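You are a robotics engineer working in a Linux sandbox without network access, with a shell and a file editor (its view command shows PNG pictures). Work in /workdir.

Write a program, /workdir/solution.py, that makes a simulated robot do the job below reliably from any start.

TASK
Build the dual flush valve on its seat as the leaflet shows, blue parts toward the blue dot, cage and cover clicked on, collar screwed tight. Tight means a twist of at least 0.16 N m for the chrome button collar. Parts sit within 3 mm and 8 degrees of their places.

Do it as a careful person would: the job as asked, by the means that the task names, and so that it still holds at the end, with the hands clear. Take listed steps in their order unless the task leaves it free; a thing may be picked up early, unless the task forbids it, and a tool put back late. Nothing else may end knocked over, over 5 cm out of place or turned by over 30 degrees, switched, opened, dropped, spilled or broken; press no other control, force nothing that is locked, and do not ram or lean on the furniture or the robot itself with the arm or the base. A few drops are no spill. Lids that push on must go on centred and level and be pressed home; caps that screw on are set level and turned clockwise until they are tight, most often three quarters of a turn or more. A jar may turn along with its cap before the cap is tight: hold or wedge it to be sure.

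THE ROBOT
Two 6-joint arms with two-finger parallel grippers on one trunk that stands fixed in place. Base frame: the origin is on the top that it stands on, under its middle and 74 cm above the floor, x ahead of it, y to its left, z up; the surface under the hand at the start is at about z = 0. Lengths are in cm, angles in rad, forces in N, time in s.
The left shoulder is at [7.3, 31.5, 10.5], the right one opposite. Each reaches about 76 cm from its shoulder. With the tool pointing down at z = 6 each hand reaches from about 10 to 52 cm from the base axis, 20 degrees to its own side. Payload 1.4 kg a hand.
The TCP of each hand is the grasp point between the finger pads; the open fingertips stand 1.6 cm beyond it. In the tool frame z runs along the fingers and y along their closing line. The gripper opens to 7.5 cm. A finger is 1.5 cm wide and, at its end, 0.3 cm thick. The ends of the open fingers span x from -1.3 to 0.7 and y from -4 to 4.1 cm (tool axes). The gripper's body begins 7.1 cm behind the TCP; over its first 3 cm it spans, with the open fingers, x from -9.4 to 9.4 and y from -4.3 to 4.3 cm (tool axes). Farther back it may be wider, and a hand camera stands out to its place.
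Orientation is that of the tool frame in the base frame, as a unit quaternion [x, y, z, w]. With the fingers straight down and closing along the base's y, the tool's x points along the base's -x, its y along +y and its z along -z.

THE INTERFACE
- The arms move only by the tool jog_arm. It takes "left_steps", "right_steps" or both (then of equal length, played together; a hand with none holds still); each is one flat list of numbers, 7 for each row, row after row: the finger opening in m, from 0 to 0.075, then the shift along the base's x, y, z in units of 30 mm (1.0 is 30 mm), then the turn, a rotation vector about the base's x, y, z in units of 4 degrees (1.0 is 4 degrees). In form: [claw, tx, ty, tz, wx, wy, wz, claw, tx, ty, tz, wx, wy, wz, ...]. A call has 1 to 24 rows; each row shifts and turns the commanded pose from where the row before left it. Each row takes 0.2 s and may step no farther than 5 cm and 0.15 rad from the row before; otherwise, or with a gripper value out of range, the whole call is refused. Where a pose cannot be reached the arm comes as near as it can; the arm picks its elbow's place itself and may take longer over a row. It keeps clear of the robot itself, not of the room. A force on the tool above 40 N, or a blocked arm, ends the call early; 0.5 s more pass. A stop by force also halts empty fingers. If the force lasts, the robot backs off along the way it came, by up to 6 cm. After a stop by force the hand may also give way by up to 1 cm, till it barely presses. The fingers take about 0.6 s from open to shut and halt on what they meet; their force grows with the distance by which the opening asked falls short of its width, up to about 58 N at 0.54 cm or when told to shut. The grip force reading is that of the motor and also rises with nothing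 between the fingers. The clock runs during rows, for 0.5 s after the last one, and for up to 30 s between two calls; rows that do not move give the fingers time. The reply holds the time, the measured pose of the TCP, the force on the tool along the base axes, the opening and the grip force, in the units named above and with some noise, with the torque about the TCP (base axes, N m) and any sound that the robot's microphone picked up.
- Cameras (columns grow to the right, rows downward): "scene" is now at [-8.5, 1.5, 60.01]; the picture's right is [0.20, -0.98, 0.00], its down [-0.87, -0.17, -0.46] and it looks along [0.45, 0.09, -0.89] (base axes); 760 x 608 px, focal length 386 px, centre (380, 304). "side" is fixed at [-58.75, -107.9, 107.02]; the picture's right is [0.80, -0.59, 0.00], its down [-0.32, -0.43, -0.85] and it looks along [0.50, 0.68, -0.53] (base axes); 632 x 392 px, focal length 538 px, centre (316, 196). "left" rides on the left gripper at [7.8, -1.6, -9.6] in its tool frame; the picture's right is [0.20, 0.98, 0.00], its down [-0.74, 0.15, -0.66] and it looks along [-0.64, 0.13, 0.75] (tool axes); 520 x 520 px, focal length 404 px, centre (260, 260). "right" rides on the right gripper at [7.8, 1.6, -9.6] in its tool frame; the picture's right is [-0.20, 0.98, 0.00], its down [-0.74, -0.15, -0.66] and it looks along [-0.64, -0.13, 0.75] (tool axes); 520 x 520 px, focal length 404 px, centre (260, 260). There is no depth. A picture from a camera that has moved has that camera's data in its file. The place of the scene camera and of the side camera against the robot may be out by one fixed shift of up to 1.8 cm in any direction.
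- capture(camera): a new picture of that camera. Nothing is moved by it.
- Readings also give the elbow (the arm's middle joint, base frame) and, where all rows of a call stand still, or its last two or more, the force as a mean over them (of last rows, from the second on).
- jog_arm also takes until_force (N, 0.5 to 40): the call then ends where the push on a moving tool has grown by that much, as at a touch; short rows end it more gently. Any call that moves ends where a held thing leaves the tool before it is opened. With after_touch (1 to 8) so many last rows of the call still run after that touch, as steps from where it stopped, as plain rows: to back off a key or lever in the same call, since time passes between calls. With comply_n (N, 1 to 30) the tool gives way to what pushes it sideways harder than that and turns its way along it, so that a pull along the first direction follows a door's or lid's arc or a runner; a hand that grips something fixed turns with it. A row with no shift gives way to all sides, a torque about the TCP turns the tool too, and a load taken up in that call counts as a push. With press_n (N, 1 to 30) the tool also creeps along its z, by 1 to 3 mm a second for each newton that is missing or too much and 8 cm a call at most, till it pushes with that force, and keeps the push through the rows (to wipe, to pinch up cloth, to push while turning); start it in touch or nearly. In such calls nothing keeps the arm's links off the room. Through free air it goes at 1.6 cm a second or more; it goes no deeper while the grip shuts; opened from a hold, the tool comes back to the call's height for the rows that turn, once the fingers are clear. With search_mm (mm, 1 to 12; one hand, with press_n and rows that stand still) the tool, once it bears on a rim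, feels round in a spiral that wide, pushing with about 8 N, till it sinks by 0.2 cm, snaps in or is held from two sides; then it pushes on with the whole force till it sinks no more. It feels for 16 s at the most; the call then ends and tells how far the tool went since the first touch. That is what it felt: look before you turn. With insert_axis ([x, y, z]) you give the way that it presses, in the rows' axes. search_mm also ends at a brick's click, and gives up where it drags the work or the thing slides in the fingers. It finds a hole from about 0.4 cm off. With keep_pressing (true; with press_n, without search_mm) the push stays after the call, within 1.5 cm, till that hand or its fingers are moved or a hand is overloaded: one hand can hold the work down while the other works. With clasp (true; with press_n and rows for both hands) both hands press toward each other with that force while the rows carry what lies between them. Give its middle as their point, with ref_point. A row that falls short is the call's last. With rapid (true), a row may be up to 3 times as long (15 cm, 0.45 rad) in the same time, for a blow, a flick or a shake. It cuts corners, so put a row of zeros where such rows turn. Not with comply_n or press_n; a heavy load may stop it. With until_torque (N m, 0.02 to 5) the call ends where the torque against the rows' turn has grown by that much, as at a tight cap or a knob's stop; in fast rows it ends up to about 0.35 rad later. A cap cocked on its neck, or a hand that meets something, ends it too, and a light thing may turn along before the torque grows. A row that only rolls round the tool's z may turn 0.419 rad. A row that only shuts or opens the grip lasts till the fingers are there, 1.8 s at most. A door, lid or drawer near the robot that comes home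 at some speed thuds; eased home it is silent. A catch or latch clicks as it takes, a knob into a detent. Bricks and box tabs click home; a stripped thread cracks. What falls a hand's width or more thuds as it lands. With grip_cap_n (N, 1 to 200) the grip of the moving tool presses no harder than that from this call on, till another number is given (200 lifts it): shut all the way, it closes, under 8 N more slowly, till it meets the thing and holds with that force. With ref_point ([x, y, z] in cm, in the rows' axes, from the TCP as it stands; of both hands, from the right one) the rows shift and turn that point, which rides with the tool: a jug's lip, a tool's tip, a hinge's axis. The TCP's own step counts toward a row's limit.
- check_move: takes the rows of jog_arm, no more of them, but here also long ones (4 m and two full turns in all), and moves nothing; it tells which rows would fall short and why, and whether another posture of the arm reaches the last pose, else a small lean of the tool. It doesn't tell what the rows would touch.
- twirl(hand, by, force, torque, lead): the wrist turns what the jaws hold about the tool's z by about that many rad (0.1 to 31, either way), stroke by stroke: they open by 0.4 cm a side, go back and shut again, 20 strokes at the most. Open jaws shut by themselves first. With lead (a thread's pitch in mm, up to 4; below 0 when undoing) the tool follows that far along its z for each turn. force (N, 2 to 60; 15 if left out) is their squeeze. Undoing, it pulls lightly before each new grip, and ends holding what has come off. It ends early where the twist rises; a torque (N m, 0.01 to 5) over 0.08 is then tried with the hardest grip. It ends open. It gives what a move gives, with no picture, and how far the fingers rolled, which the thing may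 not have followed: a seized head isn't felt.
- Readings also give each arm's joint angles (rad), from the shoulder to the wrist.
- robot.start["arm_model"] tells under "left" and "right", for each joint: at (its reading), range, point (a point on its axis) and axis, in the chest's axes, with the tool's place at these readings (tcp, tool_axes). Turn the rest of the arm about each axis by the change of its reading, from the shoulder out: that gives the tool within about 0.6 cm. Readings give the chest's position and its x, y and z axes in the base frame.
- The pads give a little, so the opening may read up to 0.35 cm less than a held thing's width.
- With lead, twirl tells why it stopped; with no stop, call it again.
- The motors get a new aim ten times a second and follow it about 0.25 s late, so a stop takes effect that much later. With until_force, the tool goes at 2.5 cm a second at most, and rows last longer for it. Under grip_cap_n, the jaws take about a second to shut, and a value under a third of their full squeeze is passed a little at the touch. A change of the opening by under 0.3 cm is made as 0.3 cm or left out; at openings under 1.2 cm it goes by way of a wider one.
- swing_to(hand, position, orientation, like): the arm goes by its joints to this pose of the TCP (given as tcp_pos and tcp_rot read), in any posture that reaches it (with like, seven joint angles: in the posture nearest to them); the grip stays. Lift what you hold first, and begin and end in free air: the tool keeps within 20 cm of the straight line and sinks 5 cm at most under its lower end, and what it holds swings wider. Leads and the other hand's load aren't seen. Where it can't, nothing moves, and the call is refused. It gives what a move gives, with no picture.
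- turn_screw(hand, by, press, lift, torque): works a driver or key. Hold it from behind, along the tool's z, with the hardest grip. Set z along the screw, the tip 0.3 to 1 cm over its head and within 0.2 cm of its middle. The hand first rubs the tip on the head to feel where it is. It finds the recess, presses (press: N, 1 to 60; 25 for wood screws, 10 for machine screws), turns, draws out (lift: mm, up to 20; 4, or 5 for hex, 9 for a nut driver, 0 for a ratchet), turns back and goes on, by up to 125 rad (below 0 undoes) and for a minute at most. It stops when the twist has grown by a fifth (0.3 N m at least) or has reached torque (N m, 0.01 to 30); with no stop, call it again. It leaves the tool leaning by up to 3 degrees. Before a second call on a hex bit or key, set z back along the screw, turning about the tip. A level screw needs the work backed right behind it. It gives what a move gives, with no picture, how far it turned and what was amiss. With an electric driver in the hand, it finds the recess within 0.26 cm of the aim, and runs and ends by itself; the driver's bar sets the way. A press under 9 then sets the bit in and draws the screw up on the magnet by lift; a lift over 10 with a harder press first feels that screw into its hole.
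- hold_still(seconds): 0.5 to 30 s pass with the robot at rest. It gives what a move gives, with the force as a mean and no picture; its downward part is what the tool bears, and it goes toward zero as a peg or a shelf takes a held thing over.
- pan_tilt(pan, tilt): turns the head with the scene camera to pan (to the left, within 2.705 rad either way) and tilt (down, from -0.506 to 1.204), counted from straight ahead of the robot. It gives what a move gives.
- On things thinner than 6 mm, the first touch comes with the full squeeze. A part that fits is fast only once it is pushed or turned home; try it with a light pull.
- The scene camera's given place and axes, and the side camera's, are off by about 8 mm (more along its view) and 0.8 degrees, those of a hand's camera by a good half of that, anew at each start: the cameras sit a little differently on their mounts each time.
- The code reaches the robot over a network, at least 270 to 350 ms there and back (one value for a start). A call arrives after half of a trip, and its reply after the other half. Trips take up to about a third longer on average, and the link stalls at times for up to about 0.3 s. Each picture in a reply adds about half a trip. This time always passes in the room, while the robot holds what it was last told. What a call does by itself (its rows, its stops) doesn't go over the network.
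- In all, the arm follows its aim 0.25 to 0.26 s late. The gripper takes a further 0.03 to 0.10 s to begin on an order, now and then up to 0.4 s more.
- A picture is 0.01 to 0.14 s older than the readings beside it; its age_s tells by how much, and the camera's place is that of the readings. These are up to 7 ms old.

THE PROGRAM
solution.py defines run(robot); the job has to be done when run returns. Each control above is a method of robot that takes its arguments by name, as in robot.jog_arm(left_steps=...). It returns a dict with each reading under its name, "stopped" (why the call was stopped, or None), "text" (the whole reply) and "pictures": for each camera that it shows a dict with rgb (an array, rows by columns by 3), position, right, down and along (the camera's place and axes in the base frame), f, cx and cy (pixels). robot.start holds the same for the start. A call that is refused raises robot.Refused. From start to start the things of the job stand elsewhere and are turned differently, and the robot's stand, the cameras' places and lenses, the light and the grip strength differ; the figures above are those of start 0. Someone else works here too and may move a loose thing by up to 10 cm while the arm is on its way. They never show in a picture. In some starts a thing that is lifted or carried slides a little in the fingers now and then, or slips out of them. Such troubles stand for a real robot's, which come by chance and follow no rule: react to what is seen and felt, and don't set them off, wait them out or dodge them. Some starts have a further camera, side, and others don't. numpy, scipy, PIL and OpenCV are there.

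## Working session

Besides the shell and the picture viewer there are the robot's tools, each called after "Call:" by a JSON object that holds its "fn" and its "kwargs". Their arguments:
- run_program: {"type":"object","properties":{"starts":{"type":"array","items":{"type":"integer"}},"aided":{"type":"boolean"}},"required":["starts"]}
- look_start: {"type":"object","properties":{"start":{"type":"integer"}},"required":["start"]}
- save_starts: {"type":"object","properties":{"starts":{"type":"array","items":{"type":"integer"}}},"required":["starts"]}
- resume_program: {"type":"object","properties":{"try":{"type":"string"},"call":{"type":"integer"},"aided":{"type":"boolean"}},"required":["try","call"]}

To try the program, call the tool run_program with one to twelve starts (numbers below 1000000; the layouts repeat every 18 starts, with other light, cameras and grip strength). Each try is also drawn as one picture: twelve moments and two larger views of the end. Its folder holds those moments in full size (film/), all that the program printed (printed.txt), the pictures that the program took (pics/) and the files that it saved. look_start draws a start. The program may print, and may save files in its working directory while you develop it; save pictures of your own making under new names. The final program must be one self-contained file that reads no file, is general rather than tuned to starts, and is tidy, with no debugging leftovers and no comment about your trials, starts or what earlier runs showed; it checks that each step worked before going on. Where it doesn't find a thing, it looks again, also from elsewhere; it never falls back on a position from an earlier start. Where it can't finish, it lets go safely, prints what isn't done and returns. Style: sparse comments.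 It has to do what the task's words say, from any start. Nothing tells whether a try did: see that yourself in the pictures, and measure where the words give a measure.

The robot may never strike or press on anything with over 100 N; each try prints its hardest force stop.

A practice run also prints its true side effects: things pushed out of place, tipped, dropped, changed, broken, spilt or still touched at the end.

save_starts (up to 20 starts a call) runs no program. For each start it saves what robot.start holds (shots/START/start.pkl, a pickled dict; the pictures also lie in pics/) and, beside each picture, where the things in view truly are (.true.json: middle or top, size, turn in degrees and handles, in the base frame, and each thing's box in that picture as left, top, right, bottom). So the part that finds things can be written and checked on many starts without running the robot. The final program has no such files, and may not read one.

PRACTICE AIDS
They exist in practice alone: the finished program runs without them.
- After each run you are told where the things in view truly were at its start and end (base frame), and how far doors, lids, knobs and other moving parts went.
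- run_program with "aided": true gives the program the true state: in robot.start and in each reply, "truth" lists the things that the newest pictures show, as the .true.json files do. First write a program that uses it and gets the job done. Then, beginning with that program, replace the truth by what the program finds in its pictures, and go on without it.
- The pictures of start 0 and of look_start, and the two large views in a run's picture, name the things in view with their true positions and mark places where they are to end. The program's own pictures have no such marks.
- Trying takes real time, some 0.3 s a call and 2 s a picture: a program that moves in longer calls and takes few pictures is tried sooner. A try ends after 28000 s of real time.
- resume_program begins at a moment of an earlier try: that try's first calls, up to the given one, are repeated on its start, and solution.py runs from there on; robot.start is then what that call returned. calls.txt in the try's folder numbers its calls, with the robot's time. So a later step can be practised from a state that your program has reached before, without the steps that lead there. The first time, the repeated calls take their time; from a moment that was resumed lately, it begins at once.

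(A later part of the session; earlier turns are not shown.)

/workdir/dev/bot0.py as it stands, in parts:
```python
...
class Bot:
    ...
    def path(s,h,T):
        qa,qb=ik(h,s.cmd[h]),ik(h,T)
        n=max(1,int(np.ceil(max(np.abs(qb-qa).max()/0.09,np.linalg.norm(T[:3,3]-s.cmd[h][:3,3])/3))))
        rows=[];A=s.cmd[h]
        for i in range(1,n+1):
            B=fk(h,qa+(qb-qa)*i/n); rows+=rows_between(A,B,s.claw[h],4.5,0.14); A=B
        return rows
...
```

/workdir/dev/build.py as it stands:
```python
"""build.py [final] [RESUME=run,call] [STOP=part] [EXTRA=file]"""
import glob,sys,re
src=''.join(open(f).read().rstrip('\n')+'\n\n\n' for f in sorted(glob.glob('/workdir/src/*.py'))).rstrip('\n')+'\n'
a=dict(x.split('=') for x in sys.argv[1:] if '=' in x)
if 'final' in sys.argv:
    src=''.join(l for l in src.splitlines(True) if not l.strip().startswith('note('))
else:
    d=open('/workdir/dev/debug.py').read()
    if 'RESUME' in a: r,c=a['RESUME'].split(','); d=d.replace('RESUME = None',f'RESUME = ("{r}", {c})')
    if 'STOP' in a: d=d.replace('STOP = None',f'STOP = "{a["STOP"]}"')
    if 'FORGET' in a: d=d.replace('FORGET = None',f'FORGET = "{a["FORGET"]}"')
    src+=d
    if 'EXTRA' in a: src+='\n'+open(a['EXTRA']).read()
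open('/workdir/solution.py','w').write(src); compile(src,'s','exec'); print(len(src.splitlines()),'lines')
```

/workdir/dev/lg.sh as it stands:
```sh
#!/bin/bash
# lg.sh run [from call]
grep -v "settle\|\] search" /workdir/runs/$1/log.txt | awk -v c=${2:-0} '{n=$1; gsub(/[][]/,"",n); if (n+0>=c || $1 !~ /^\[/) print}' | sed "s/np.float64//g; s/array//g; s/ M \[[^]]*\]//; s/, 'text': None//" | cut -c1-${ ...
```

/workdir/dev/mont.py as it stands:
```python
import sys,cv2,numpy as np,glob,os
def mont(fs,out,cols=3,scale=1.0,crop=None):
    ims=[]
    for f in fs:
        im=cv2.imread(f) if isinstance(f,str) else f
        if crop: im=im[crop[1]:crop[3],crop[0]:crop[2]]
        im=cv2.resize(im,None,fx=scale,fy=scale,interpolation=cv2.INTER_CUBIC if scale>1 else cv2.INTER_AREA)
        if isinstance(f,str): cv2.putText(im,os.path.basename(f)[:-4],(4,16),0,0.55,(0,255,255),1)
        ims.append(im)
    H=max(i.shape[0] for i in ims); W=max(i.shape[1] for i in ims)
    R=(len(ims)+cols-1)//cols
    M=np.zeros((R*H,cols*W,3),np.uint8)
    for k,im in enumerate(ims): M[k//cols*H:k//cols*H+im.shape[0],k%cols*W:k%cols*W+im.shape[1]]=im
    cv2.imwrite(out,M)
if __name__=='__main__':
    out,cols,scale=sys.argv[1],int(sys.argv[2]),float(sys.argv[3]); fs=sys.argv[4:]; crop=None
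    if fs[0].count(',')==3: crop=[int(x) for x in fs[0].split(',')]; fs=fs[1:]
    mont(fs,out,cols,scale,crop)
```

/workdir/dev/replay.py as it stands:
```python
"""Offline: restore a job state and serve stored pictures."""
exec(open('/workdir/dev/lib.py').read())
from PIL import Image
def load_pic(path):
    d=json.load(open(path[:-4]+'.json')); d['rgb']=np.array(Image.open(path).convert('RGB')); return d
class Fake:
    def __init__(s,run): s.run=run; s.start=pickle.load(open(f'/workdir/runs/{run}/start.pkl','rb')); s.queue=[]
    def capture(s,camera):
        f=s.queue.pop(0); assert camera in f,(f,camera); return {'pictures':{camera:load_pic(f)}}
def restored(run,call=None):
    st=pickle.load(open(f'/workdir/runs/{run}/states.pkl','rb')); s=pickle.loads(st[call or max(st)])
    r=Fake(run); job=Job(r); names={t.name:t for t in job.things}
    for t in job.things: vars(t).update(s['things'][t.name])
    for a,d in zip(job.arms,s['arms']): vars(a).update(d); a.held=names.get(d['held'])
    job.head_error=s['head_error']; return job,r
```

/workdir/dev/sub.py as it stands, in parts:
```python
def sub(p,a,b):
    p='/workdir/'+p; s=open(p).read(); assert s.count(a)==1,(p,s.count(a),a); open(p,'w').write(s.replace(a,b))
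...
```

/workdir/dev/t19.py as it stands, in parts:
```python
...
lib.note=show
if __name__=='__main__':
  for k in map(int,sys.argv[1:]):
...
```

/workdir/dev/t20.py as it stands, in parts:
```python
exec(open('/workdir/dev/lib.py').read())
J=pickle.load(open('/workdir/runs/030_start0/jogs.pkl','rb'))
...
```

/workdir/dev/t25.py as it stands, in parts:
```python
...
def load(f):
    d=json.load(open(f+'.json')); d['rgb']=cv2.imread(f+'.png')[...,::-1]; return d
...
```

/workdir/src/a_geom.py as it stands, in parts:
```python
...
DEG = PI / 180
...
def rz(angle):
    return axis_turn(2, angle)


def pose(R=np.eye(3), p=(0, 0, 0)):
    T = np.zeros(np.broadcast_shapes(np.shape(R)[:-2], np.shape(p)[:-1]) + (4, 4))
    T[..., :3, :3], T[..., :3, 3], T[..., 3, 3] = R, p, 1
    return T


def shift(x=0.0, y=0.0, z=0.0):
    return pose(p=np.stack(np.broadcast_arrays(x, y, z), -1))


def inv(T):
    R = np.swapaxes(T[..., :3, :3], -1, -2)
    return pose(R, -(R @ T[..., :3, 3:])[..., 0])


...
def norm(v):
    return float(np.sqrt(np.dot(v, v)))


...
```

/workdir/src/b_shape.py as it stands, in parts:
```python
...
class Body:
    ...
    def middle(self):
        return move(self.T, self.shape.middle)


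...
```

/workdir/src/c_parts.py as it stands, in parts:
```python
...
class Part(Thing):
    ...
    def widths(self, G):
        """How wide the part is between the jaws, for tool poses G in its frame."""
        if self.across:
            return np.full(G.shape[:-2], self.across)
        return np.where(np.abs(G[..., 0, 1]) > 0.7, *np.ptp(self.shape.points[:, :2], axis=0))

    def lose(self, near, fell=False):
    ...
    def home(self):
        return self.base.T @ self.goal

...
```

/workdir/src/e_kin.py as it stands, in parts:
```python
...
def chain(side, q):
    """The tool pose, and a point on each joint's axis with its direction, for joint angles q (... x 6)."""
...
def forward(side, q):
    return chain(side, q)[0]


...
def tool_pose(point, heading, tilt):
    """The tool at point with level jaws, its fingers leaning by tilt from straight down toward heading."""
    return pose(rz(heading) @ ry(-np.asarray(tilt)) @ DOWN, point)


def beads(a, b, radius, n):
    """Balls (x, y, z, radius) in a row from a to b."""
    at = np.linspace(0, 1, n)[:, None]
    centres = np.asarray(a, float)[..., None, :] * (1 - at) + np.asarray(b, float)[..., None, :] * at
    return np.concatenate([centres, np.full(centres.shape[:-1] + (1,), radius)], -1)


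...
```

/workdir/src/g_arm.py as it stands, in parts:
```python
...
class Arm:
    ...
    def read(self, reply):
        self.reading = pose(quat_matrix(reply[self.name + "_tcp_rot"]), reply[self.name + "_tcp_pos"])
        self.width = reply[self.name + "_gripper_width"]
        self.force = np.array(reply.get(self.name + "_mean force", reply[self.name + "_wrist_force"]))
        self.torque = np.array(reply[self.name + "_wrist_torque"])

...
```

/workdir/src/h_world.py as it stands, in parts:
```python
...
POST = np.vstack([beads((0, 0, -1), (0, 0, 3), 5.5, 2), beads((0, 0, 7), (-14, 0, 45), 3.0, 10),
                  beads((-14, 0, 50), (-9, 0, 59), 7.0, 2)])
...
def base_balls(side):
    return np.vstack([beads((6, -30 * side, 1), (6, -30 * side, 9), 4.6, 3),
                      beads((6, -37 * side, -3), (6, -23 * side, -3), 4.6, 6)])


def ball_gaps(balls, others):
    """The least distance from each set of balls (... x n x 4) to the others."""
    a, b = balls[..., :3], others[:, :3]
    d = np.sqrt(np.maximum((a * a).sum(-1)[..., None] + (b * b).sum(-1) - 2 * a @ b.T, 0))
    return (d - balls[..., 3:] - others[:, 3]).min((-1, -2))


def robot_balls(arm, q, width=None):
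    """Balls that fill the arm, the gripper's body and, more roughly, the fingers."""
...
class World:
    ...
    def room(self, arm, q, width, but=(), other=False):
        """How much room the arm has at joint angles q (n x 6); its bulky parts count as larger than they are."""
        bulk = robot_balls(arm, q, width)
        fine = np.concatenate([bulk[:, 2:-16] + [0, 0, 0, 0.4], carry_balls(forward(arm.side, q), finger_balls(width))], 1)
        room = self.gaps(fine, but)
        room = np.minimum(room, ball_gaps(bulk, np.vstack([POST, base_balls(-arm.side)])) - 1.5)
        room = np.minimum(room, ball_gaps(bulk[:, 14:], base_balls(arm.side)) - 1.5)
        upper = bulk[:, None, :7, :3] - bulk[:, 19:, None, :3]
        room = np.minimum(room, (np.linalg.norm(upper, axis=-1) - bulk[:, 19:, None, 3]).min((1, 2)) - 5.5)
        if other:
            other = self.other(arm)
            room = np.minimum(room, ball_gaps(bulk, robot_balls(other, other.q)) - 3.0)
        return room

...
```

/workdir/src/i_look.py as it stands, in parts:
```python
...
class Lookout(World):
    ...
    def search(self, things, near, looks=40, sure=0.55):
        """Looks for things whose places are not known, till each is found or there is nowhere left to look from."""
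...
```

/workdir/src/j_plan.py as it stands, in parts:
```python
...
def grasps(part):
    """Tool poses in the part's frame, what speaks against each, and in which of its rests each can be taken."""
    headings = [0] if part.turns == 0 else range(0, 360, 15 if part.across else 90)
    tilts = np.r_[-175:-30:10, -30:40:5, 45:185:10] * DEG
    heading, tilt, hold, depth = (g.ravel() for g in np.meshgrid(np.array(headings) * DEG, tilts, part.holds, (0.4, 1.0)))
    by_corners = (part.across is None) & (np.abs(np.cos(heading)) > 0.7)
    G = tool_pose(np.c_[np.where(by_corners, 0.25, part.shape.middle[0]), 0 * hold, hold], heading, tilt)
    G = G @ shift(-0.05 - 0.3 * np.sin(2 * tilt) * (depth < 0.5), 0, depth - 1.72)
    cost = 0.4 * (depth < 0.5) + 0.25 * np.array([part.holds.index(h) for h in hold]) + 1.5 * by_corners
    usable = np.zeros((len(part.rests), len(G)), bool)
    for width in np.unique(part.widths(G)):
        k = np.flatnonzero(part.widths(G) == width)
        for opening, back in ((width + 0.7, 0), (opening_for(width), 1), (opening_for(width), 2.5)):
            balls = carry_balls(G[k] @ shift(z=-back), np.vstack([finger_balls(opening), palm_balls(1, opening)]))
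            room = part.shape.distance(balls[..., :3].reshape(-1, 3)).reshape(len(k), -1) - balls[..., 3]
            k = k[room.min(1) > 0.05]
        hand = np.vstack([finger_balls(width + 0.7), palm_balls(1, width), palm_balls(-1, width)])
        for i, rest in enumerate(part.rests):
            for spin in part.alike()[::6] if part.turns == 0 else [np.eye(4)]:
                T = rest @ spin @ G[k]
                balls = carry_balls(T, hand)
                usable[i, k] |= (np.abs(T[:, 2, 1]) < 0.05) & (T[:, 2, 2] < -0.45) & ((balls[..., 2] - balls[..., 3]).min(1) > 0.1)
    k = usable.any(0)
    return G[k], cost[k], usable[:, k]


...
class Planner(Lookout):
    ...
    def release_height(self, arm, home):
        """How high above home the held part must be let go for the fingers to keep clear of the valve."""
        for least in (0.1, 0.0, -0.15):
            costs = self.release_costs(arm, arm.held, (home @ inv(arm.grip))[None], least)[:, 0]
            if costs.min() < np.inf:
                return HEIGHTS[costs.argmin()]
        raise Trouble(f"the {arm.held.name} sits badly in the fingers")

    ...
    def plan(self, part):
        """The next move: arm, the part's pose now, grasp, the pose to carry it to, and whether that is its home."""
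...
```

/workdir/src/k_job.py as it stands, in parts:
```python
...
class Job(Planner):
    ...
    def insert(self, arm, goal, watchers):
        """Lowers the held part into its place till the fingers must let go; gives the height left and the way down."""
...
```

```bash
cd /workdir && python3 dev/build.py && cat > dev/t22.py <<'EOF'
exec(open('/workdir/dev/lib.py').read())
import re,collections
P=pickle.load(open('/workdir/runs/037_start0/probe.pkl','rb'))
for t,n in collections.Counter(re.sub(r'[\d.]+','#',t)[:400] for q,t in P).most_common(8): print(n,t)
for t in [t for q,t in P if 'body' in t][:4]: print(t)
EOF
python3 dev/t22.py
```

```text
2147 lines
394 every row is in reach
115 left hand would fall short: row # (row #: the arm would meet the robot's body; short by # cm and # rad; no clear posture reaches the last pose from here)
67 left hand would fall short: row #, #, #, #, #, #, # (row #: the arm would meet the robot's body; short by # cm and # rad; another posture of the arm reaches the last pose)
34 left hand would fall short: row # (row #: the arm would meet the robot's body; short by # cm and # rad; no clear posture reaches the last pose from here; it does with the tool turned by [-#, #, -#] rad about the base axes)
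31 left hand would fall short: row #, #, #, #, #, #, # (row #: the arm would meet the robot's body; short by # cm and # rad; no clear posture reaches the last pose from here)
29 left hand would fall short: row # (row #: the arm would meet the robot's body; short by # cm and # rad; no clear posture reaches the last pose from here; it does with the tool turned by [-#, #, #] rad about the base axes)
28 left hand would fall short: row # (row #: the arm would meet the robot's body; short by # cm and # rad; no clear posture reaches the last pose from here; it does with the tool turned by [#, #, -#] rad about the base axes)
23 left hand would fall short: row #, # (row #: the arm would meet the robot's body; short by # cm and # rad; no clear posture reaches the last pose from here)
left hand would fall short: row 10 (row 10: the arm would meet the robot's body; short by 1.8 cm and 0.0 rad; no clear posture reaches the last pose from here; it does with the tool turned by [-0.209, 0.105, -0.122] rad about the base axes)
left hand would fall short: row 10 (row 10: the arm would meet the robot's body; short by 4.4 cm and 0.052 rad; no clear posture reaches the last pose from here)
left hand would fall short: row 10 (row 10: the arm would meet the robot's body; short by 2.1 cm and 0.035 rad; no clear posture reaches the last pose from here; it does with the tool turned by [-0.035, 0.524, 0.087] rad about the base axes)
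left hand would fall short: row 10 (row 10: the arm would meet the robot's body; short by 0.5 cm and 0.0 rad; no clear posture reaches the last pose from here; it does with the tool turned by [-0.209, 0.157, 0.017] rad about the base axes)
```

```bash
cd /workdir && cat > dev/t22.py <<'EOF'
exec(open('/workdir/dev/lib.py').read())
import re,collections
P=pickle.load(open('/workdir/runs/037_start0/probe.pkl','rb'))
Q=[];Y=[];S=[]
for q,t in P:
    if 'every row' in t: Q.append(q);Y.append(0);S.append(0)
    else:
        m=re.search(r'short: row ([\d, ]+) \(row (\d+).*short by ([\d.]+)',t)
        if not m: continue
        rows=[int(x) for x in m[1].split(',')]
        if rows in([10],[9,10]) and 'body' in t: Q.append(q);Y.append(1);S.append(float(m[3]) if rows==[10] else 9)
Q=np.array(Q);Y=np.array(Y);S=np.array(S); print(len(Y),Y.sum())
class A: side=-1; width=7.5
T=forward(-1,Q)
B=robot_balls(A,Q,7.5)
print(B.shape)
own=ball_gaps(B[:,14:],base_balls(-1)); post=ball_gaps(B,POST)
up=(np.linalg.norm(B[:,None,:7,:3]-B[:,19:,None,:3],axis=-1)-B[:,19:,None,3]).min((1,2))-5.5
if __name__=='__main__':
    import matplotlib; matplotlib.use('Agg'); import matplotlib.pyplot as plt
    f,a=plt.subplots(2,2,figsize=(15,13))
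    a[0,0].scatter(T[:,0,3],T[:,1,3],c=Y,cmap='bwr',s=12); a[0,0].axis('equal')
    a[0,1].scatter(own,post,c=Y,cmap='bwr',s=12); a[0,1].set_xlim(-2,12); a[0,1].set_ylim(-2,12)
    near=post>own
    a[1,0].scatter(own[near],up[near],c=Y[near],cmap='bwr',s=12)
    a[1,1].scatter(np.hypot(T[:,0,3]-6,T[:,1,3]-30)[near],T[near,2,3],c=Y[near],cmap='bwr',s=12)
    plt.savefig('/workdir/v/a.png',dpi=70)
EOF
python3 dev/t22.py
```

```text
693 299
(693, 66, 4)Traceback (most recent call last):
  File "/workdir/dev/t22.py", line 20, in <module>
    import matplotlib; matplotlib.use('Agg'); import matplotlib.pyplot as plt
    ^^^^^^^^^^^^^^^^^
ModuleNotFoundError: No module named 'matplotlib'
```

View /workdir/v/a.png

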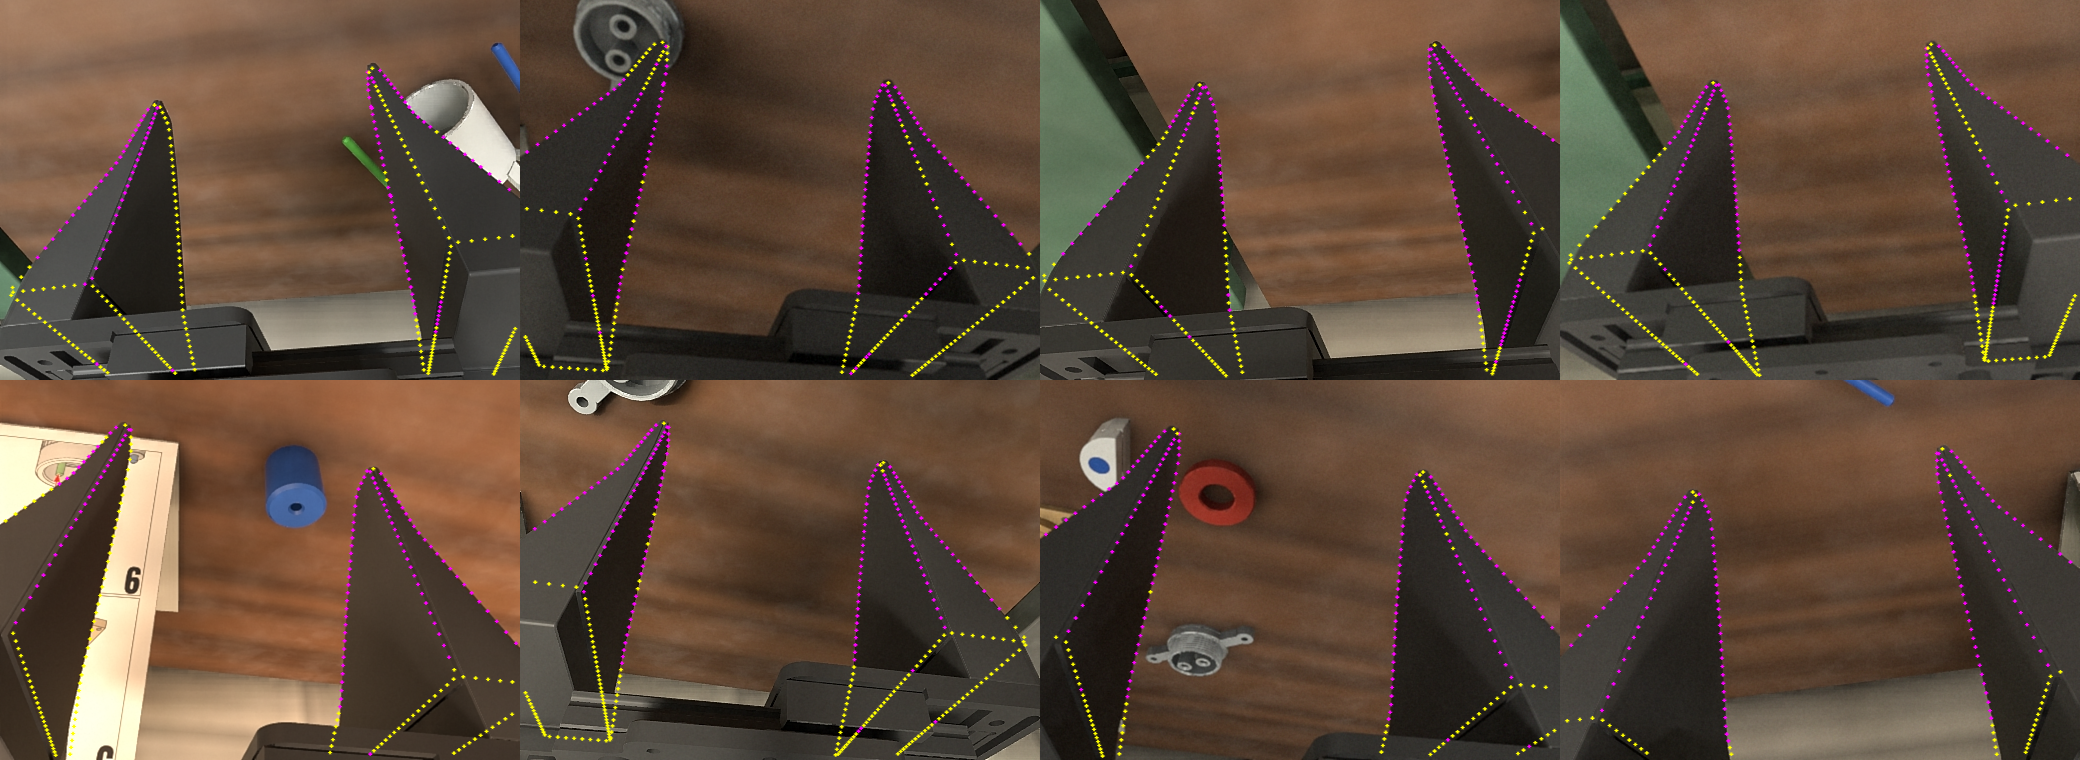

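```bash
cd /workdir && cat > dev/plot.py <<'EOF'
import cv2,numpy as np
def scatter(x,y,c,title='',lim=None,size=520):
    im=np.full((size,size,3),255,np.uint8)
    x0,x1,y0,y1=lim or (x.min(),x.max(),y.min(),y.max())
    f=lambda a,b:(int(30+(a-x0)/(x1-x0)*(size-40)),int(size-25-(b-y0)/(y1-y0)*(size-45)))
    st=lambda d:[s for s in(0.01,0.02,.05,.1,.2,.5,1,2,5,10,20,50) if d/s<14][0]
    s=st(x1-x0)
    for v in np.arange(np.ceil(x0/s)*s,x1,s): cv2.line(im,f(v,y0),f(v,y1),(225,)*3); cv2.putText(im,f'{v:.3g}',(f(v,y0)[0]-8,size-8),0,0.35,(0,0,0))
    s=st(y1-y0)
    for v in np.arange(np.ceil(y0/s)*s,y1,s): cv2.line(im,f(x0,v),f(x1,v),(225,)*3); cv2.putText(im,f'{v:.3g}',(2,f(x0,v)[1]+4),0,0.35,(0,0,0))
    for a,b,k in zip(x,y,c): cv2.circle(im,f(a,b),2,[(255,0,0),(0,0,255),(0,160,0),(0,0,0)][int(k)],-1)
    cv2.putText(im,title,(40,14),0,0.5,(0,0,0)); return im
EOF
python3 - <<'EOF'
s=open('/workdir/dev/t22.py').read()
s=s[:s.index("if __name__")]+'''if __name__=='__main__':
    from plot import scatter
    near=post>own
    cv2.imwrite('/workdir/v/a.png',np.vstack([np.hstack([scatter(T[:,0,3],T[:,1,3],Y,'xy'),scatter(own,post,Y,'own/post',(-2,12,-2,12))]),np.hstack([scatter(own[near],up[near],Y[near],'own/up'),scatter(np.hypot(T[:,0,3]-6,T[:,1,3]-30)[near],T[near,2,3],Y[near],'r z')])]))
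'''
open('/workdir/dev/t22.py','w').write(s)
EOF
python3 dev/t22.py
```

```text
693 299
(693, 66, 4)
```

View /workdir/v/a.png

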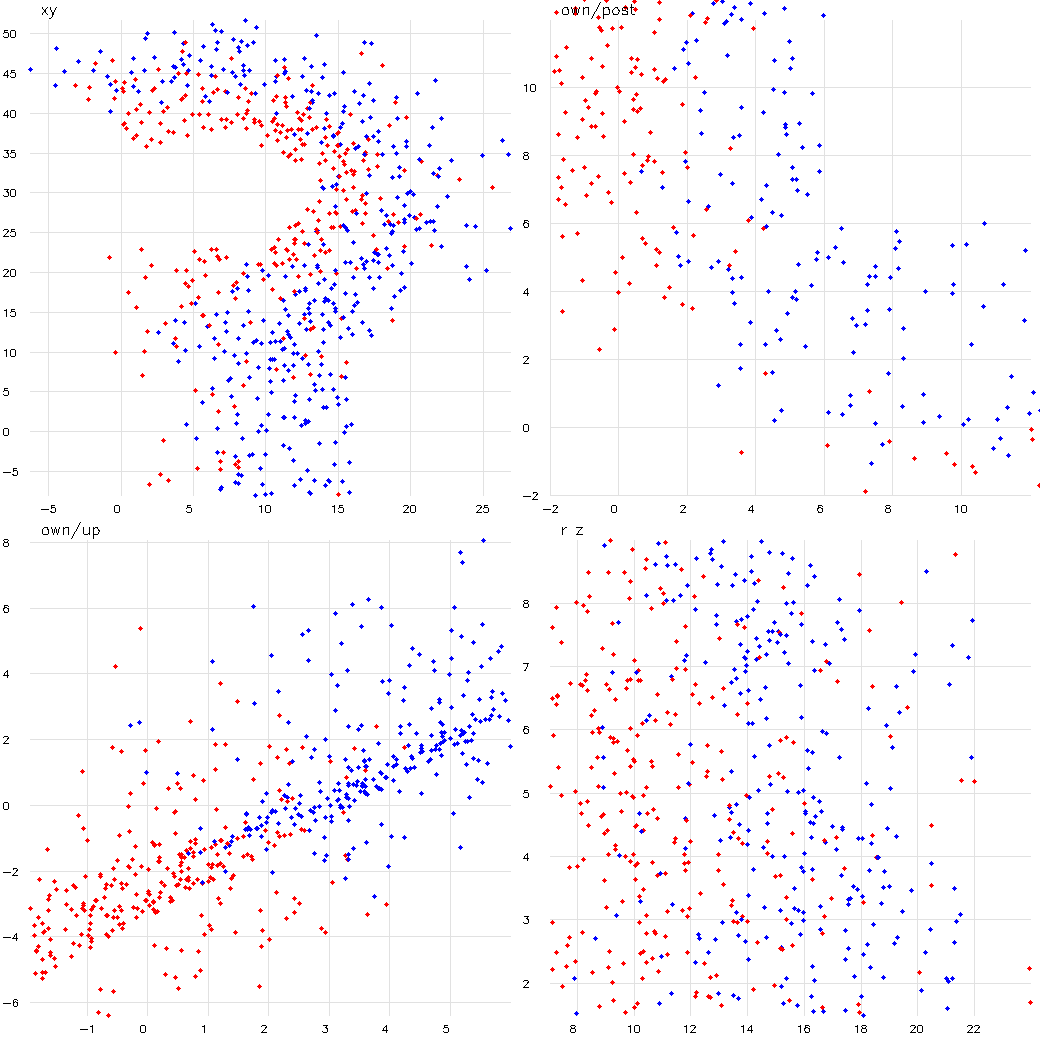

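```bash
cd /workdir && cat > dev/t23.py <<'EOF'
exec(open('/workdir/dev/t22.py').read().split("if __name__")[0])
room=np.minimum(np.minimum(own,post)-1.5,up)
print('allowed',(room>0.08).sum(),'of free',(Y==0).sum(),'bad',((room>0.08)&(Y==1)).sum())
for i in np.flatnonzero((room>0.0)&(Y==1)):
    b=B[i]; d=np.linalg.norm(b[14:,None,:3]-base_balls(-1)[:,:3],axis=2)-b[14:,None,3]-base_balls(-1)[:,3]
    j,k=np.unravel_index(d.argmin(),d.shape)
    print('%.1f own %.1f post %.1f up %.1f'%(S[i],own[i],post[i],up[i]),'tcp',T[i,:3,3],'ball',j+14,b[j+14],'base',k,'q',Q[i])
EOF
python3 dev/t23.py
```

```text
693 299
(693, 66, 4)
allowed 290 of free 394 bad 19
1.8 own 2.2 post 14.8 up 0.5 tcp [20.68 27.26  1.97] ball 48 [ 9.62 20.22  4.73  2.2 ] base 8 q [ 0.6  -0.84  2.79  0.8   2.14  0.92]
2.5 own 2.2 post 5.7 up 0.2 tcp [ 0.51 17.49  4.29] ball 58 [ 1.82 21.54  3.54  1.1 ] base 8 q [ 1.33 -0.24  2.49  1.12  1.27  0.91]
1.0 own 1.9 post 3.6 up 1.3 tcp [ 5.59 14.64  3.35] ball 50 [ 3.72 18.47  2.6   1.1 ] base 8 q [ 1.53 -0.49  2.54  0.98  1.27 -1.2 ]
1.1 own 4.3 post 1.6 up 0.5 tcp [ 4.48 18.64  6.96] ball 58 [ 8.44 20.24  6.27  1.1 ] base 8 q [1.49 0.09 2.19 1.39 1.47 0.17]
2.0 own 2.2 post 3.5 up 2.7 tcp [ 3.08 13.63  1.62] ball 50 [ 1.81 17.72  1.05  1.1 ] base 8 q [ 1.22 -0.27  2.58  1.    0.81 -1.82]
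1.7 own 2.4 post 20.7 up 0.2 tcp [-0.45 41.88  4.38] ball 50 [ 1.51 38.1   3.63  1.1 ] base 3 q [-1.46 -0.25  2.48  1.12  1.84 -0.89]
1.1 own 2.3 post 20.8 up 1.3 tcp [ 0.27 43.83  3.69] ball 50 [ 1.29 39.7   2.93  1.1 ] base 3 q [-1.36 -0.24  2.5   1.05  1.87 -1.03]
1.0 own 3.3 post 17.5 up 0.8 tcp [10.77 44.81  4.36] ball 58 [10.97 40.57  3.57  1.1 ] base 3 q [-1.72 -0.44  2.53  1.07  1.41  1.44]
0.5 own 3.4 post 5.2 up 1.7 tcp [ 5.69 14.63  5.88] ball 50 [ 5.78 18.89  5.13  1.1 ] base 8 q [ 1.46 -0.41  2.4   1.24  1.2  -1.79]
4.0 own 1.7 post 23.3 up 0.8 tcp [ 8.66 39.96  6.11] ball 58 [ 5.25 37.39  5.39  1.1 ] base 1 q [-1.74 -0.06  2.33  1.31  1.4   0.35]
0.5 own 2.1 post 18.0 up 1.5 tcp [-0.36 44.    3.  ] ball 50 [ 0.93 39.95  2.2   1.1 ] base 3 q [-1.7  -0.41  2.53  1.02  1.58 -1.39]
1.4 own 2.3 post 23.2 up 1.7 tcp [ 8.58 43.09  4.81] ball 50 [ 9.14 38.86  4.11  1.1 ] base 3 q [-0.84  0.03  2.33  1.22  1.85 -0.55]
1.6 own 3.8 post 6.1 up 2.4 tcp [ 5.33 16.87  6.66] ball 58 [ 7.68 20.44  5.97  1.1 ] base 8 q [1.17 0.06 2.22 1.34 1.33 0.43]
1.4 own 3.6 post 22.9 up 1.1 tcp [-2.15 43.31  5.8 ] ball 38 [ 4.6  39.5   9.24  1.4 ] base 2 q [-1.26 -0.16  2.52  1.13  2.13 -0.96]
1.8 own 2.0 post 22.5 up 1.8 tcp [ 6.53 44.69  4.24] ball 58 [ 7.47 40.5   3.71  1.1 ] base 3 q [-2.41  0.22  2.43  1.17  0.99  0.61]
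0.6 own 3.0 post 18.3 up 1.3 tcp [ 7.6  46.88  3.33] ball 58 [ 9.17 42.94  2.53  1.1 ] base 3 q [-1.79 -0.42  2.53  1.02  1.51  1.72]
2.1 own 2.3 post 20.3 up 0.1 tcp [ 4.26 41.93  6.56] ball 50 [ 5.78 37.96  5.8   1.1 ] base 1 q [-1.16 -0.26  2.39  1.26  1.79 -0.7 ]
0.7 own 4.2 post 5.9 up 1.7 tcp [ 4.17 15.68  7.15] ball 58 [ 5.21 19.81  6.37  1.1 ] base 8 q [ 1.21 -0.28  2.35  1.23  1.37  0.9 ]
0.4 own 2.6 post 6.4 up 1.8 tcp [13.8   9.42  5.19] ball 48 [11.78 22.65  4.53  2.2 ] base 1 q [ 0.91 -0.86  2.84  0.33  1.07 -0.41]
```

```bash
cd /workdir && cat > dev/t23.py <<'EOF'
exec(open('/workdir/dev/t22.py').read().split("if __name__")[0])
from scipy.optimize import minimize
def seg(P,a,b):
    a=np.array(a,float);b=np.array(b,float); t=np.clip((P-a)@(b-a)/((b-a)@(b-a)),0,1); return np.linalg.norm(P-a-t[...,None]*(b-a),axis=-1)
_,pts,_=chain(-1,Q)
def model(p):
    add=np.zeros(66); add[50:]=p[0]; add[48]=p[1]; add[35:45]=p[2]; add[49]=p[3]
    P=B[:,14:,:3]; r=B[:,14:,3]+add[14:]
    d1=seg(P,(6,30,0),(6,30,p[4]))-p[5]-r
    d2=seg(P,(6,30-p[6],p[7]),(6,30+p[6],p[7]))-p[8]-r
    d3=np.linalg.norm(B[:,14:,None,:3]-POST[:,:3],axis=-1)-POST[:,3]-r[...,None]-p[9]
    a,b=pts[:,1,None],pts[:,2,None]; t=np.clip(((P-a)*(b-a)).sum(-1)/26.4**2,0,1); d4=np.linalg.norm(P-a-t[...,None]*(b-a),axis=-1)-r-p[10]
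    return np.array([d1.min(1),d2.min(1),d3.min((1,2)),d4[:,5:].min(1)])
def loss(p):
    d=model(p).min(0); return np.logaddexp(0,np.where(Y==1,d,-d)/0.3).sum()+0.05*((p-p0)**2).sum()
p0=np.array([1.5,0.5,0,0,9,5.5,7,-1,5.5,0,4.])
p=p0
for _ in range(3): p=minimize(loss,p,method='Powell',options=dict(maxiter=4)).x
d=model(p); print(p,loss(p)); m=d.min(0)
print('false free',np.sort(m[(Y==1)&(m>0)]),'false blocked',np.sort(m[(Y==0)&(m<0)]),np.bincount(d.argmin(0)[Y==1]))
EOF
python3 dev/t23.py
```

```text
693 299
(693, 66, 4)
[ 0.12 -0.19  0.73 -0.6  10.32  5.62  7.66  3.14  3.31 -0.94  3.21] 98.17248464960097
false free [0.01 0.02 0.03 0.04 0.05 0.07 0.09 0.15 0.19 0.19 0.2  0.28 0.33 0.49 0.52 0.62 0.72 0.75 0.92 2.18] false blocked [-1.09 -0.92 -0.82 -0.58 -0.42 -0.39 -0.35 -0.35 -0.31 -0.3  -0.29 -0.29 -0.27 -0.23 -0.18 -0.18 -0.14 -0.08 -0.06 -0.03] [146  98  25  30]
```

```bash
cd /workdir && cat dev/sub.py && python3 - <<'EOF'
import sys; sys.path.insert(0,'/workdir/dev')
from sub import *
sub('h_world','''def ball_gaps(''','''def guard_balls(side):
    """The room around an arm's foot that the robot keeps its hands out of."""
    return np.vstack([beads((6, -30 * side, 1), (6, -30 * side, 10.3), 6.9, 4),
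                      beads((6, -37.7 * side, 3), (6, -22.3 * side, 3), 4.7, 7)])


def ball_gaps(''')
sub('h_world','''np.vstack([POST, base_balls(-arm.side)])) - 1.5)
        room = np.minimum(room, ball_gaps(bulk[:, 14:], base_balls(arm.side)) - 1.5)''','''np.vstack([POST, guard_balls(-arm.side)])) - 1.0)
        room = np.minimum(room, ball_gaps(bulk[:, 14:], guard_balls(arm.side)))''')
sub('h_world','.min((1, 2)) - 5.5)','.min((1, 2)) - 5.0)')
EOF
cat > dev/t23b.py <<'EOF'
exec(open('/workdir/dev/t22.py').read().split("if __name__")[0])
room=np.minimum(np.minimum(ball_gaps(B[:,14:],guard_balls(-1)),post-1),up+0.5)
print('allowed',(room>0.08).sum(),'of free',(Y==0).sum(),'bad',room[((room>0.08)&(Y==1))],S[((room>0.08)&(Y==1))])
EOF
python3 dev/t23b.py; python3 dev/build.py RESUME=033_start0,497 FORGET=button
```

```text
def sub(p,a,b):
    p='/workdir/'+p; s=open(p).read(); assert s.count(a)==1,(p,s.count(a),a); open(p,'w').write(s.replace(a,b))
def between(p,a,b,new):
    p='/workdir/'+p; s=open(p).read(); i=s.index(a); j=s.index(b,i) if b else len(s); open(p,'w').write(s[:i]+new+s[j:])
693 299
(693, 66, 4)
2147 linesTraceback (most recent call last):
  File "<stdin>", line 3, in <module>
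  File "/workdir/dev/sub.py", line 2, in sub
    p='/workdir/'+p; s=open(p).read(); assert s.count(a)==1,(p,s.count(a),a); open(p,'w').write(s.replace(a,b))
                       ~~~~^^^
FileNotFoundError: [Errno 2] No such file or directory: '/workdir/h_world'
Traceback (most recent call last):
  File "/workdir/dev/t23b.py", line 2, in <module>
    room=np.minimum(np.minimum(ball_gaps(B[:,14:],guard_balls(-1)),post-1),up+0.5)
                                                  ^^^^^^^^^^^
NameError: name 'guard_balls' is not defined. Did you mean: 'arm_balls'?
```

```bash
cd /workdir && cat > dev/sub.py <<'EOF'
import glob
def _p(p): return glob.glob(f'/workdir/src/{p}_*.py')[0] if len(p)==1 else '/workdir/'+p
def sub(p,a,b):
    p=_p(p); s=open(p).read(); assert s.count(a)==1,(p,s.count(a),a); open(p,'w').write(s.replace(a,b))
def between(p,a,b,new):
    p=_p(p); s=open(p).read(); i=s.index(a); j=s.index(b,i) if b else len(s); open(p,'w').write(s[:i]+new+s[j:])
EOF
python3 - <<'EOF'
import sys; sys.path.insert(0,'/workdir/dev')
from sub import *
sub('h','''def ball_gaps(''','''def guard_balls(side):
    """The room around an arm's foot that the robot keeps its hands out of."""
    return np.vstack([beads((6, -30 * side, 1), (6, -30 * side, 10.3), 6.9, 4),
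                      beads((6, -37.7 * side, 3), (6, -22.3 * side, 3), 4.7, 7)])


def ball_gaps(''')
sub('h','''np.vstack([POST, base_balls(-arm.side)])) - 1.5)
        room = np.minimum(room, ball_gaps(bulk[:, 14:], base_balls(arm.side)) - 1.5)''','''np.vstack([POST, guard_balls(-arm.side)])) - 1.0)
        room = np.minimum(room, ball_gaps(bulk[:, 14:], guard_balls(arm.side)))''')
sub('h','.min((1, 2)) - 5.5)','.min((1, 2)) - 5.0)')
EOF
python3 dev/t23b.py; python3 dev/build.py RESUME=033_start0,497 FORGET=button
```

```text
693 299
(693, 66, 4)
allowed 258 of free 394 bad [] []
2153 lines
```

Call:
{"fn": "resume_program", "kwargs": {"try": "033_start0", "call": 497, "aided": true}}

```text
start 0: the program ran to its end; ended at 1221 s after 26 calls; force stops 0; side effects: none; picture: runs/038_start0/film.png
truly, at the start (base frame, cm): red valve washer middle [21.2, 47.9, 0.5], turned -165.0 degrees; grey lift tube middle [39.7, 27.7, 3.9], turned 123.0 degrees; blue float middle [15.9, 6.0, 2.1], turned -40.0 degrees; green float middle [14.7, 19.5, 1.3], turned 11.0 degrees; blue push rod middle [22.3, -4.6, 2.5], turned -90.0 degrees; blue dotted button middle [20.5, 39.5, 1.1], turned 121.0 degrees; green push rod middle [22.3, -8.8, 2.5], turned -90.0 degrees; green dotted button middle [31.3, -0.9, 1.1], turned 161.0 degrees; valve cage middle [47.7, -20.1, 3.1], turned -129.0 degrees; grey valve cover middle [38.1, 49.5, 1.2], turned -151.0 degrees; chrome button collar middle [3.4, 10.0, 1.7], turned 144.0 degrees
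truly, at the end (base frame, cm): red valve washer middle [28.3, 16.7, 2.9], turned 122.0 degrees; grey lift tube middle [28.3, 16.7, 6.7], turned 94.0 degrees; blue float middle [28.3, 21.8, 7.5], turned -51.0 degrees; green float middle [28.3, 11.8, 6.7], turned -61.0 degrees; blue push rod middle [28.3, 17.8, 14.0], turned -76.0 degrees; blue dotted button middle [14.4, 38.3, 1.1], turned 119.0 degrees; green push rod middle [28.3, 15.8, 14.0], turned -75.0 degrees; green dotted button middle [31.3, -0.9, 1.1], turned 161.0 degrees; valve cage middle [28.3, 16.8, 7.6], turned -90.0 degrees; grey valve cover middle [28.3, 16.8, 12.4], turned 90.0 degrees; chrome button collar middle [28.3, 16.8, 13.8], turned -125.0 degrees; valve leaflet middle [57.9, 24.6, 13.3], turned -89.0 degrees
Trying again: no grasp brings the blue button to its place
Trying again: no grasp brings the blue button to its place
Trying again: no grasp brings the blue button to its place
Trying again: no grasp brings the blue button to its place
Trying again: no grasp brings the blue button to its place
Trying again: no grasp brings the blue button to its place
Trying again: no grasp brings the blue button to its place
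Trying again: no grasp brings the blue button to its place
Stopped: gave up on the blue button. Not done: blue button, green button.
```

```bash
cd /workdir && python3 - <<'EOF'
import sys; sys.path.insert(0,'/workdir/dev')
from sub import *
sub('c','''        return np.where(np.abs(G[..., 0, 1]) > 0.7, *np.ptp(self.shape.points[:, :2], axis=0))
''','''        return np.ptp(G[..., :3, 1] @ self.shape.points.T, axis=-1).round(1)

    def pinch(self, heading):
        """Where level jaws that close across heading meet the part: the middle, and how far the two places are staggered."""
        if self.across:
            return 0.0, 0.0, 0.0
        points = self.shape.points[self.shape.points[:, 2] >= 0] @ rz(heading)
        low, high = (points[s * points[:, 1] > (s * points[:, 1]).max() - 0.02].mean(0) for s in (-1, 1))
        return *(rz(heading) @ (low + high) / 2)[:2], abs(high[0] - low[0])
''')
sub('j','''    headings = [0] if part.turns == 0 else range(0, 360, 15 if part.across else 90)
''','''    headings = [h for h in np.arange(24 if part.turns else 1) * 15 * DEG if part.pinch(h)[2] < 1.1]
''')
sub('j','''np.meshgrid(np.array(headings) * DEG, tilts, part.holds, (0.4, 1.0)))
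    by_corners = (part.across is None) & (np.abs(np.cos(heading)) > 0.7)
    G = tool_pose(np.c_[np.where(by_corners, 0.25, part.shape.middle[0]), 0 * hold, hold], heading, tilt)
''','''np.meshgrid(headings, tilts, part.holds, (0.4, 1.0)))
    x, y, stagger = np.array([part.pinch(h) for h in headings])[np.searchsorted(headings, heading)].T
    G = tool_pose(np.c_[x, y, hold], heading, tilt)
''')
sub('j','+ 1.5 * by_corners','+ 3 * stagger\n    cost += 0.5 * (part.across is None) * (np.abs(np.cos(heading)) > 0.7)')
EOF
cat > dev/t24.py <<'EOF'
exec(open('/workdir/dev/replay.py').read())
job,r=restored('033_start0',497)
p=job.parts[-2]
for h in range(0,181,15): print(h,np.array(p.pinch(h*DEG)))
for b,(x,y,yaw) in zip(job.parts[-2:],((14.4,38.3,119),(31.3,-0.9,161))):
    b.T=pose(rz(yaw*DEG),(x,y,0))@shift(-1.05)
def note(tag,**k):
    G=k['G']; print(tag,k['part'].name,k['arm'].name,k['cost'],'heading',np.arctan2(-G[0,1],G[1,1])/DEG,'tilt',np.arccos(-G[2,2])/DEG,k.get('chain',[None])[0])
for p in job.parts[-2:]:
    t0=time.time(); print(len(grasps(p)[0]))
    for i in range(4):
        arm,T,G,dest,final=job.plan(p)
        if final: break
        p.T=dest
    arm.held=p; arm.grip=inv(G); print('release',job.release_height(arm,p.home()),time.time()-t0); arm.held=None
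    p.T=p.home(); p.fitted=True; p.doubt=0
EOF
python3 dev/t24.py
```

```text
0 [0.08 0.   0.  ]
15 [0.33 0.04 0.56]
30 [0.57 0.15 1.04]
45 [0.78 0.31 1.46]
60 [0.93 0.52 1.78]
75 [1.03 0.76 1.98]
90 [ 1.06 -0.    0.  ]
105 [ 1.03 -0.76  1.98]
120 [ 0.93 -0.52  1.78]
135 [ 0.78 -0.31  1.46]
150 [ 0.57 -0.15  1.04]
165 [ 0.33 -0.04  0.56]
180 [ 0.08 -0.    0.  ]
420
plan blue button left (np.float64(4.749043425112074), np.float64(6.890006109470864)) heading -149.99999999999997 tilt 14.999999999999995 [[-0.5  -0.87  0.   22.53]
 [ 0.87 -0.5   0.   46.85]
 [ 0.    0.    1.    0.  ]
 [ 0.    0.    0.    1.  ]]
plan blue button left (np.float64(0.6043489578801623), np.float64(1.1032972836442183)) heading -90.00000000000001 tilt 19.999999999999993 None
release 0.0 0.9120724201202393
420
plan green button right (np.float64(2.2834303204634603), np.float64(2.66266990233492)) heading 180.0 tilt 45.0 None
release 0.0 0.2934093475341797
```

```bash
cd /workdir && python3 dev/build.py RESUME=033_start0,497 FORGET=button
```

```text
2162 lines
```

Call:
{"fn": "resume_program", "kwargs": {"try": "033_start0", "call": 497, "aided": true}}

```text
start 0: the program ran to its end; ended at 1426 s after 112 calls; force stops 0; side effects: none; picture: runs/039_start0/film.png
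truly, at the start (base frame, cm): red valve washer middle [21.2, 47.9, 0.5], turned -165.0 degrees; grey lift tube middle [39.7, 27.7, 3.9], turned 123.0 degrees; blue float middle [15.9, 6.0, 2.1], turned -40.0 degrees; green float middle [14.7, 19.5, 1.3], turned 11.0 degrees; blue push rod middle [22.3, -4.6, 2.5], turned -90.0 degrees; blue dotted button middle [20.5, 39.5, 1.1], turned 121.0 degrees; green push rod middle [22.3, -8.8, 2.5], turned -90.0 degrees; green dotted button middle [31.3, -0.9, 1.1], turned 161.0 degrees; valve cage middle [47.7, -20.1, 3.1], turned -129.0 degrees; grey valve cover middle [38.1, 49.5, 1.2], turned -151.0 degrees; chrome button collar middle [3.4, 10.0, 1.7], turned 144.0 degrees
truly, at the end (base frame, cm): red valve washer middle [28.3, 16.7, 2.9], turned 122.0 degrees; grey lift tube middle [28.3, 16.7, 6.7], turned 94.0 degrees; blue float middle [28.3, 21.8, 7.5], turned -51.0 degrees; green float middle [28.3, 11.8, 6.7], turned -61.0 degrees; blue dotted button middle [28.3, 17.8, 15.8], turned 93.0 degrees; green push rod middle [28.3, 15.8, 14.0], turned -76.0 degrees; green dotted button middle [28.3, 15.8, 15.8], turned -87.0 degrees; valve cage middle [28.3, 16.8, 7.6], turned -90.0 degrees; grey valve cover middle [28.3, 16.8, 12.4], turned 90.0 degrees; chrome button collar middle [28.3, 16.8, 13.8], turned -125.0 degrees; valve leaflet middle [57.9, 24.6, 13.3], turned -89.0 degrees
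```

```bash
cd /workdir && dev/lg.sh 039_start0 0 200 | head -90
```

```text
[497] ===== blue button 0s
[505] plan blue button left cost 3.3+1.1 tilt 25 tcp z 3.16 at [21.06 39.39  0.  ]  []
[508] inspect blue button score 0.71 edges 0.77 86 moved [-63.7 -10.7 1.7mm 0.2 0.3 -3.0deg] z 0.17
[508] plan blue button left cost 4.1+6.9 tilt -15 tcp z 2.53 at [14.7  38.32  0.17]  [(([23., 47.]), (1.0))]
[510] inspect blue button score 0.50 edges 0.78 94 moved [-2.4 -0.9 0.9mm -0.0 -0.2 0.5deg] z 0.26
[513]   reach {} [-2.2 0.8 -0.9mm 0.1 0.7 0.1deg] F [ 1.1 -0.7  1.6] w 6.02
[515]   reach {} [-1.4 0.8 0.4mm 0.1 0.7 0.1deg] F [-0.4 -1.2  1.6] w 6.02
[516]   gripped {}  F [-0.22  0.05  0.62] w 3.71
[519] held blue button own 0.83/96 base  grip [-0.2 0.1 1.5mm -0.4 0.6 0.6deg] local [0.0 0.0 0.0mm 0.0 0.0 0.0deg]
[522]   sink {'rows': 9, 'gone': 1.35} [0.7 0.4 -13.5mm 0.1 -0.1 -0.0deg] F [-0.09 -0.18  2.46] w 3.71
[522]   set down {} [-0.1 1.1 1.5mm 0.0 0.2 -0.0deg] F [-0.09 -0.18  2.46] w 3.71
[525] plan blue button left cost 0.6+1.1 tilt 20 tcp z 3.17 at [22.53 46.95  0.  ]  []
[527] inspect blue button score 0.78 edges 0.82 79 moved [-0.5 0.0 2.5mm 0.6 0.2 0.3deg] z 0.25
[530]   reach {} [0.1 0.1 -0.9mm -0.1 0.3 0.1deg] F [0.2 0.2 0.4] w 4.21
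[531]   gripped {}  F [-0.15  0.22  1.08] w 1.9
[537] held blue button own 0.59/82 0.40/38 base 0.71/174 0.58/58 grip [0.4 0.0 1.4mm -0.2 0.6 -0.4deg] local [-0.3 1.4 0.8mm -0.2 -0.6 0.2deg]
[537]   hover blue button [0.5 -0.5 -2.3mm 0.4 1.0 0.2deg]
[544] held blue button own 0.56/80 0.44/38 base 0.68/173 0.60/58 grip [-0.0 -0.0 -0.1mm -0.1 -0.3 -0.1deg] local [-0.7 1.3 0.6mm -0.2 -0.5 0.1deg]
[544]   hover blue button [0.1 -0.5 1.1mm 0.0 -0.1 0.0deg]
[545]   sink {'rows': 8, 'gone': 2.04} [0.6 -0.4 -20.4mm -0.2 -0.8 0.2deg] F [ 1.72 -1.1   2.29] w 1.9
[546]   sink {'rows': 2, 'gone': 2.09} [0.5 -0.2 -20.9mm -0.5 -1.2 0.3deg] F [ 0.93 -0.33  5.48] w 1.9
[546]   sunk {'height': -0.03, 'release': 0.0}  F [ 0.93 -0.33  5.48] w 1.9
[551] placed blue button own 0.62/83 0.69/42 base 0.72/149 0.58/58
[551]   result blue button [-0.4 -1.0 0.1mm 1.8 0.6 0.2deg]
[551] ===== green button 59s
[557] plan green button right cost 2.3+2.6 tilt 45 tcp z 3.03 at [33.43 -0.32  0.  ]  []
[560] inspect green button score 0.80 edges 0.84 99 moved [0.7 0.6 -0.4mm 0.3 0.5 1.1deg] z -0.04
[563]   reach {} [2.2 -1.4 -0.1mm -0.3 -0.3 -0.1deg] F [-0.7  0.9 -0.1] w 6.3
[565]   reach {} [-0.0 -1.6 -0.5mm 0.0 0.2 -0.0deg] F [0.4 0.2 0.8] w 6.3
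[566]   gripped {}  F [-0.82 -0.49  1.  ] w 4.02
[570] held green button own 0.55/81 base 0.50/16 grip [-0.9 -0.1 1.8mm 0.5 -0.6 0.1deg] local [2.1 -1.8 0.9mm 0.6 0.0 -0.0deg]
[570]   hover green button [-4.0 2.8 -1.2mm -0.5 0.0 -0.4deg]
[581] held green button own 0.52/85 base 0.63/10 grip [0.0 0.1 -0.0mm 0.5 0.0 0.5deg] local [-0.3 -1.3 1.0mm 0.5 -0.0 0.1deg]
[581]   hover green button [2.5 -0.3 1.2mm 0.5 -0.2 -0.8deg]
[584] held green button own 0.53/86 base 0.46/13 grip [0.0 0.0 -0.1mm 0.5 -0.1 0.6deg] local [-0.7 -1.2 1.1mm 0.7 -0.1 0.0deg]
[584]   hover green button [0.1 -0.4 1.3mm 0.1 0.0 -0.8deg]
[585]   sink {'rows': 8, 'gone': 0.07} [1.0 2.5 -0.7mm 0.8 -0.4 0.0deg] F [2.17 1.72 4.45] w 4.02
[586]   sink {'rows': 4, 'gone': 0.34} [3.0 0.3 -3.4mm 4.8 -1.4 0.1deg] F [-0.36 -1.71  6.69] w 4.02
[586]   sunk {'height': 1.66, 'release': 0.0}  F [-0.36 -1.71  6.69] w 4.02
[589] held green button own 0.56/89 base  grip [0.2 -0.1 -0.2mm 0.1 0.5 -0.1deg] local [2.6 -2.2 1.1mm 0.1 0.1 -0.4deg]
[589]   hover green button [1.3 -3.0 8.5mm 4.8 -1.4 -0.2deg]
[600] held green button own 0.63/87 base 0.39/38 grip [-0.2 0.0 0.2mm 0.1 -0.3 0.3deg] local [-0.3 -1.1 1.3mm 1.0 -0.0 0.1deg]
[600]   hover green button [2.5 -1.7 -4.1mm -1.2 0.8 -0.8deg]
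[603] held green button own 0.50/86 base 0.45/13 grip [0.0 -0.0 -0.0mm 0.2 -0.0 0.2deg] local [-0.3 -1.6 1.6mm 0.7 -0.1 0.3deg]
[603]   hover green button [0.2 0.2 -0.2mm 0.2 0.4 -0.3deg]
[604]   sink {'rows': 8, 'gone': 1.49} [-0.3 1.6 -14.9mm 0.8 -0.9 -0.1deg] F [3.24 3.61 2.78] w 4.02
[605]   sink {'rows': 3, 'gone': 1.56} [-0.5 1.5 -15.6mm 1.2 -1.1 -0.2deg] F [2.49 1.93 3.88] w 4.02
[605]   sunk {'height': 0.37, 'release': 0.0}  F [2.49 1.93 3.88] w 4.02
[609] placed green button own 0.68/50 base 
[609]   result green button [-0.5 0.2 0.5mm -0.9 0.3 2.1deg]
[609] end 150s
```

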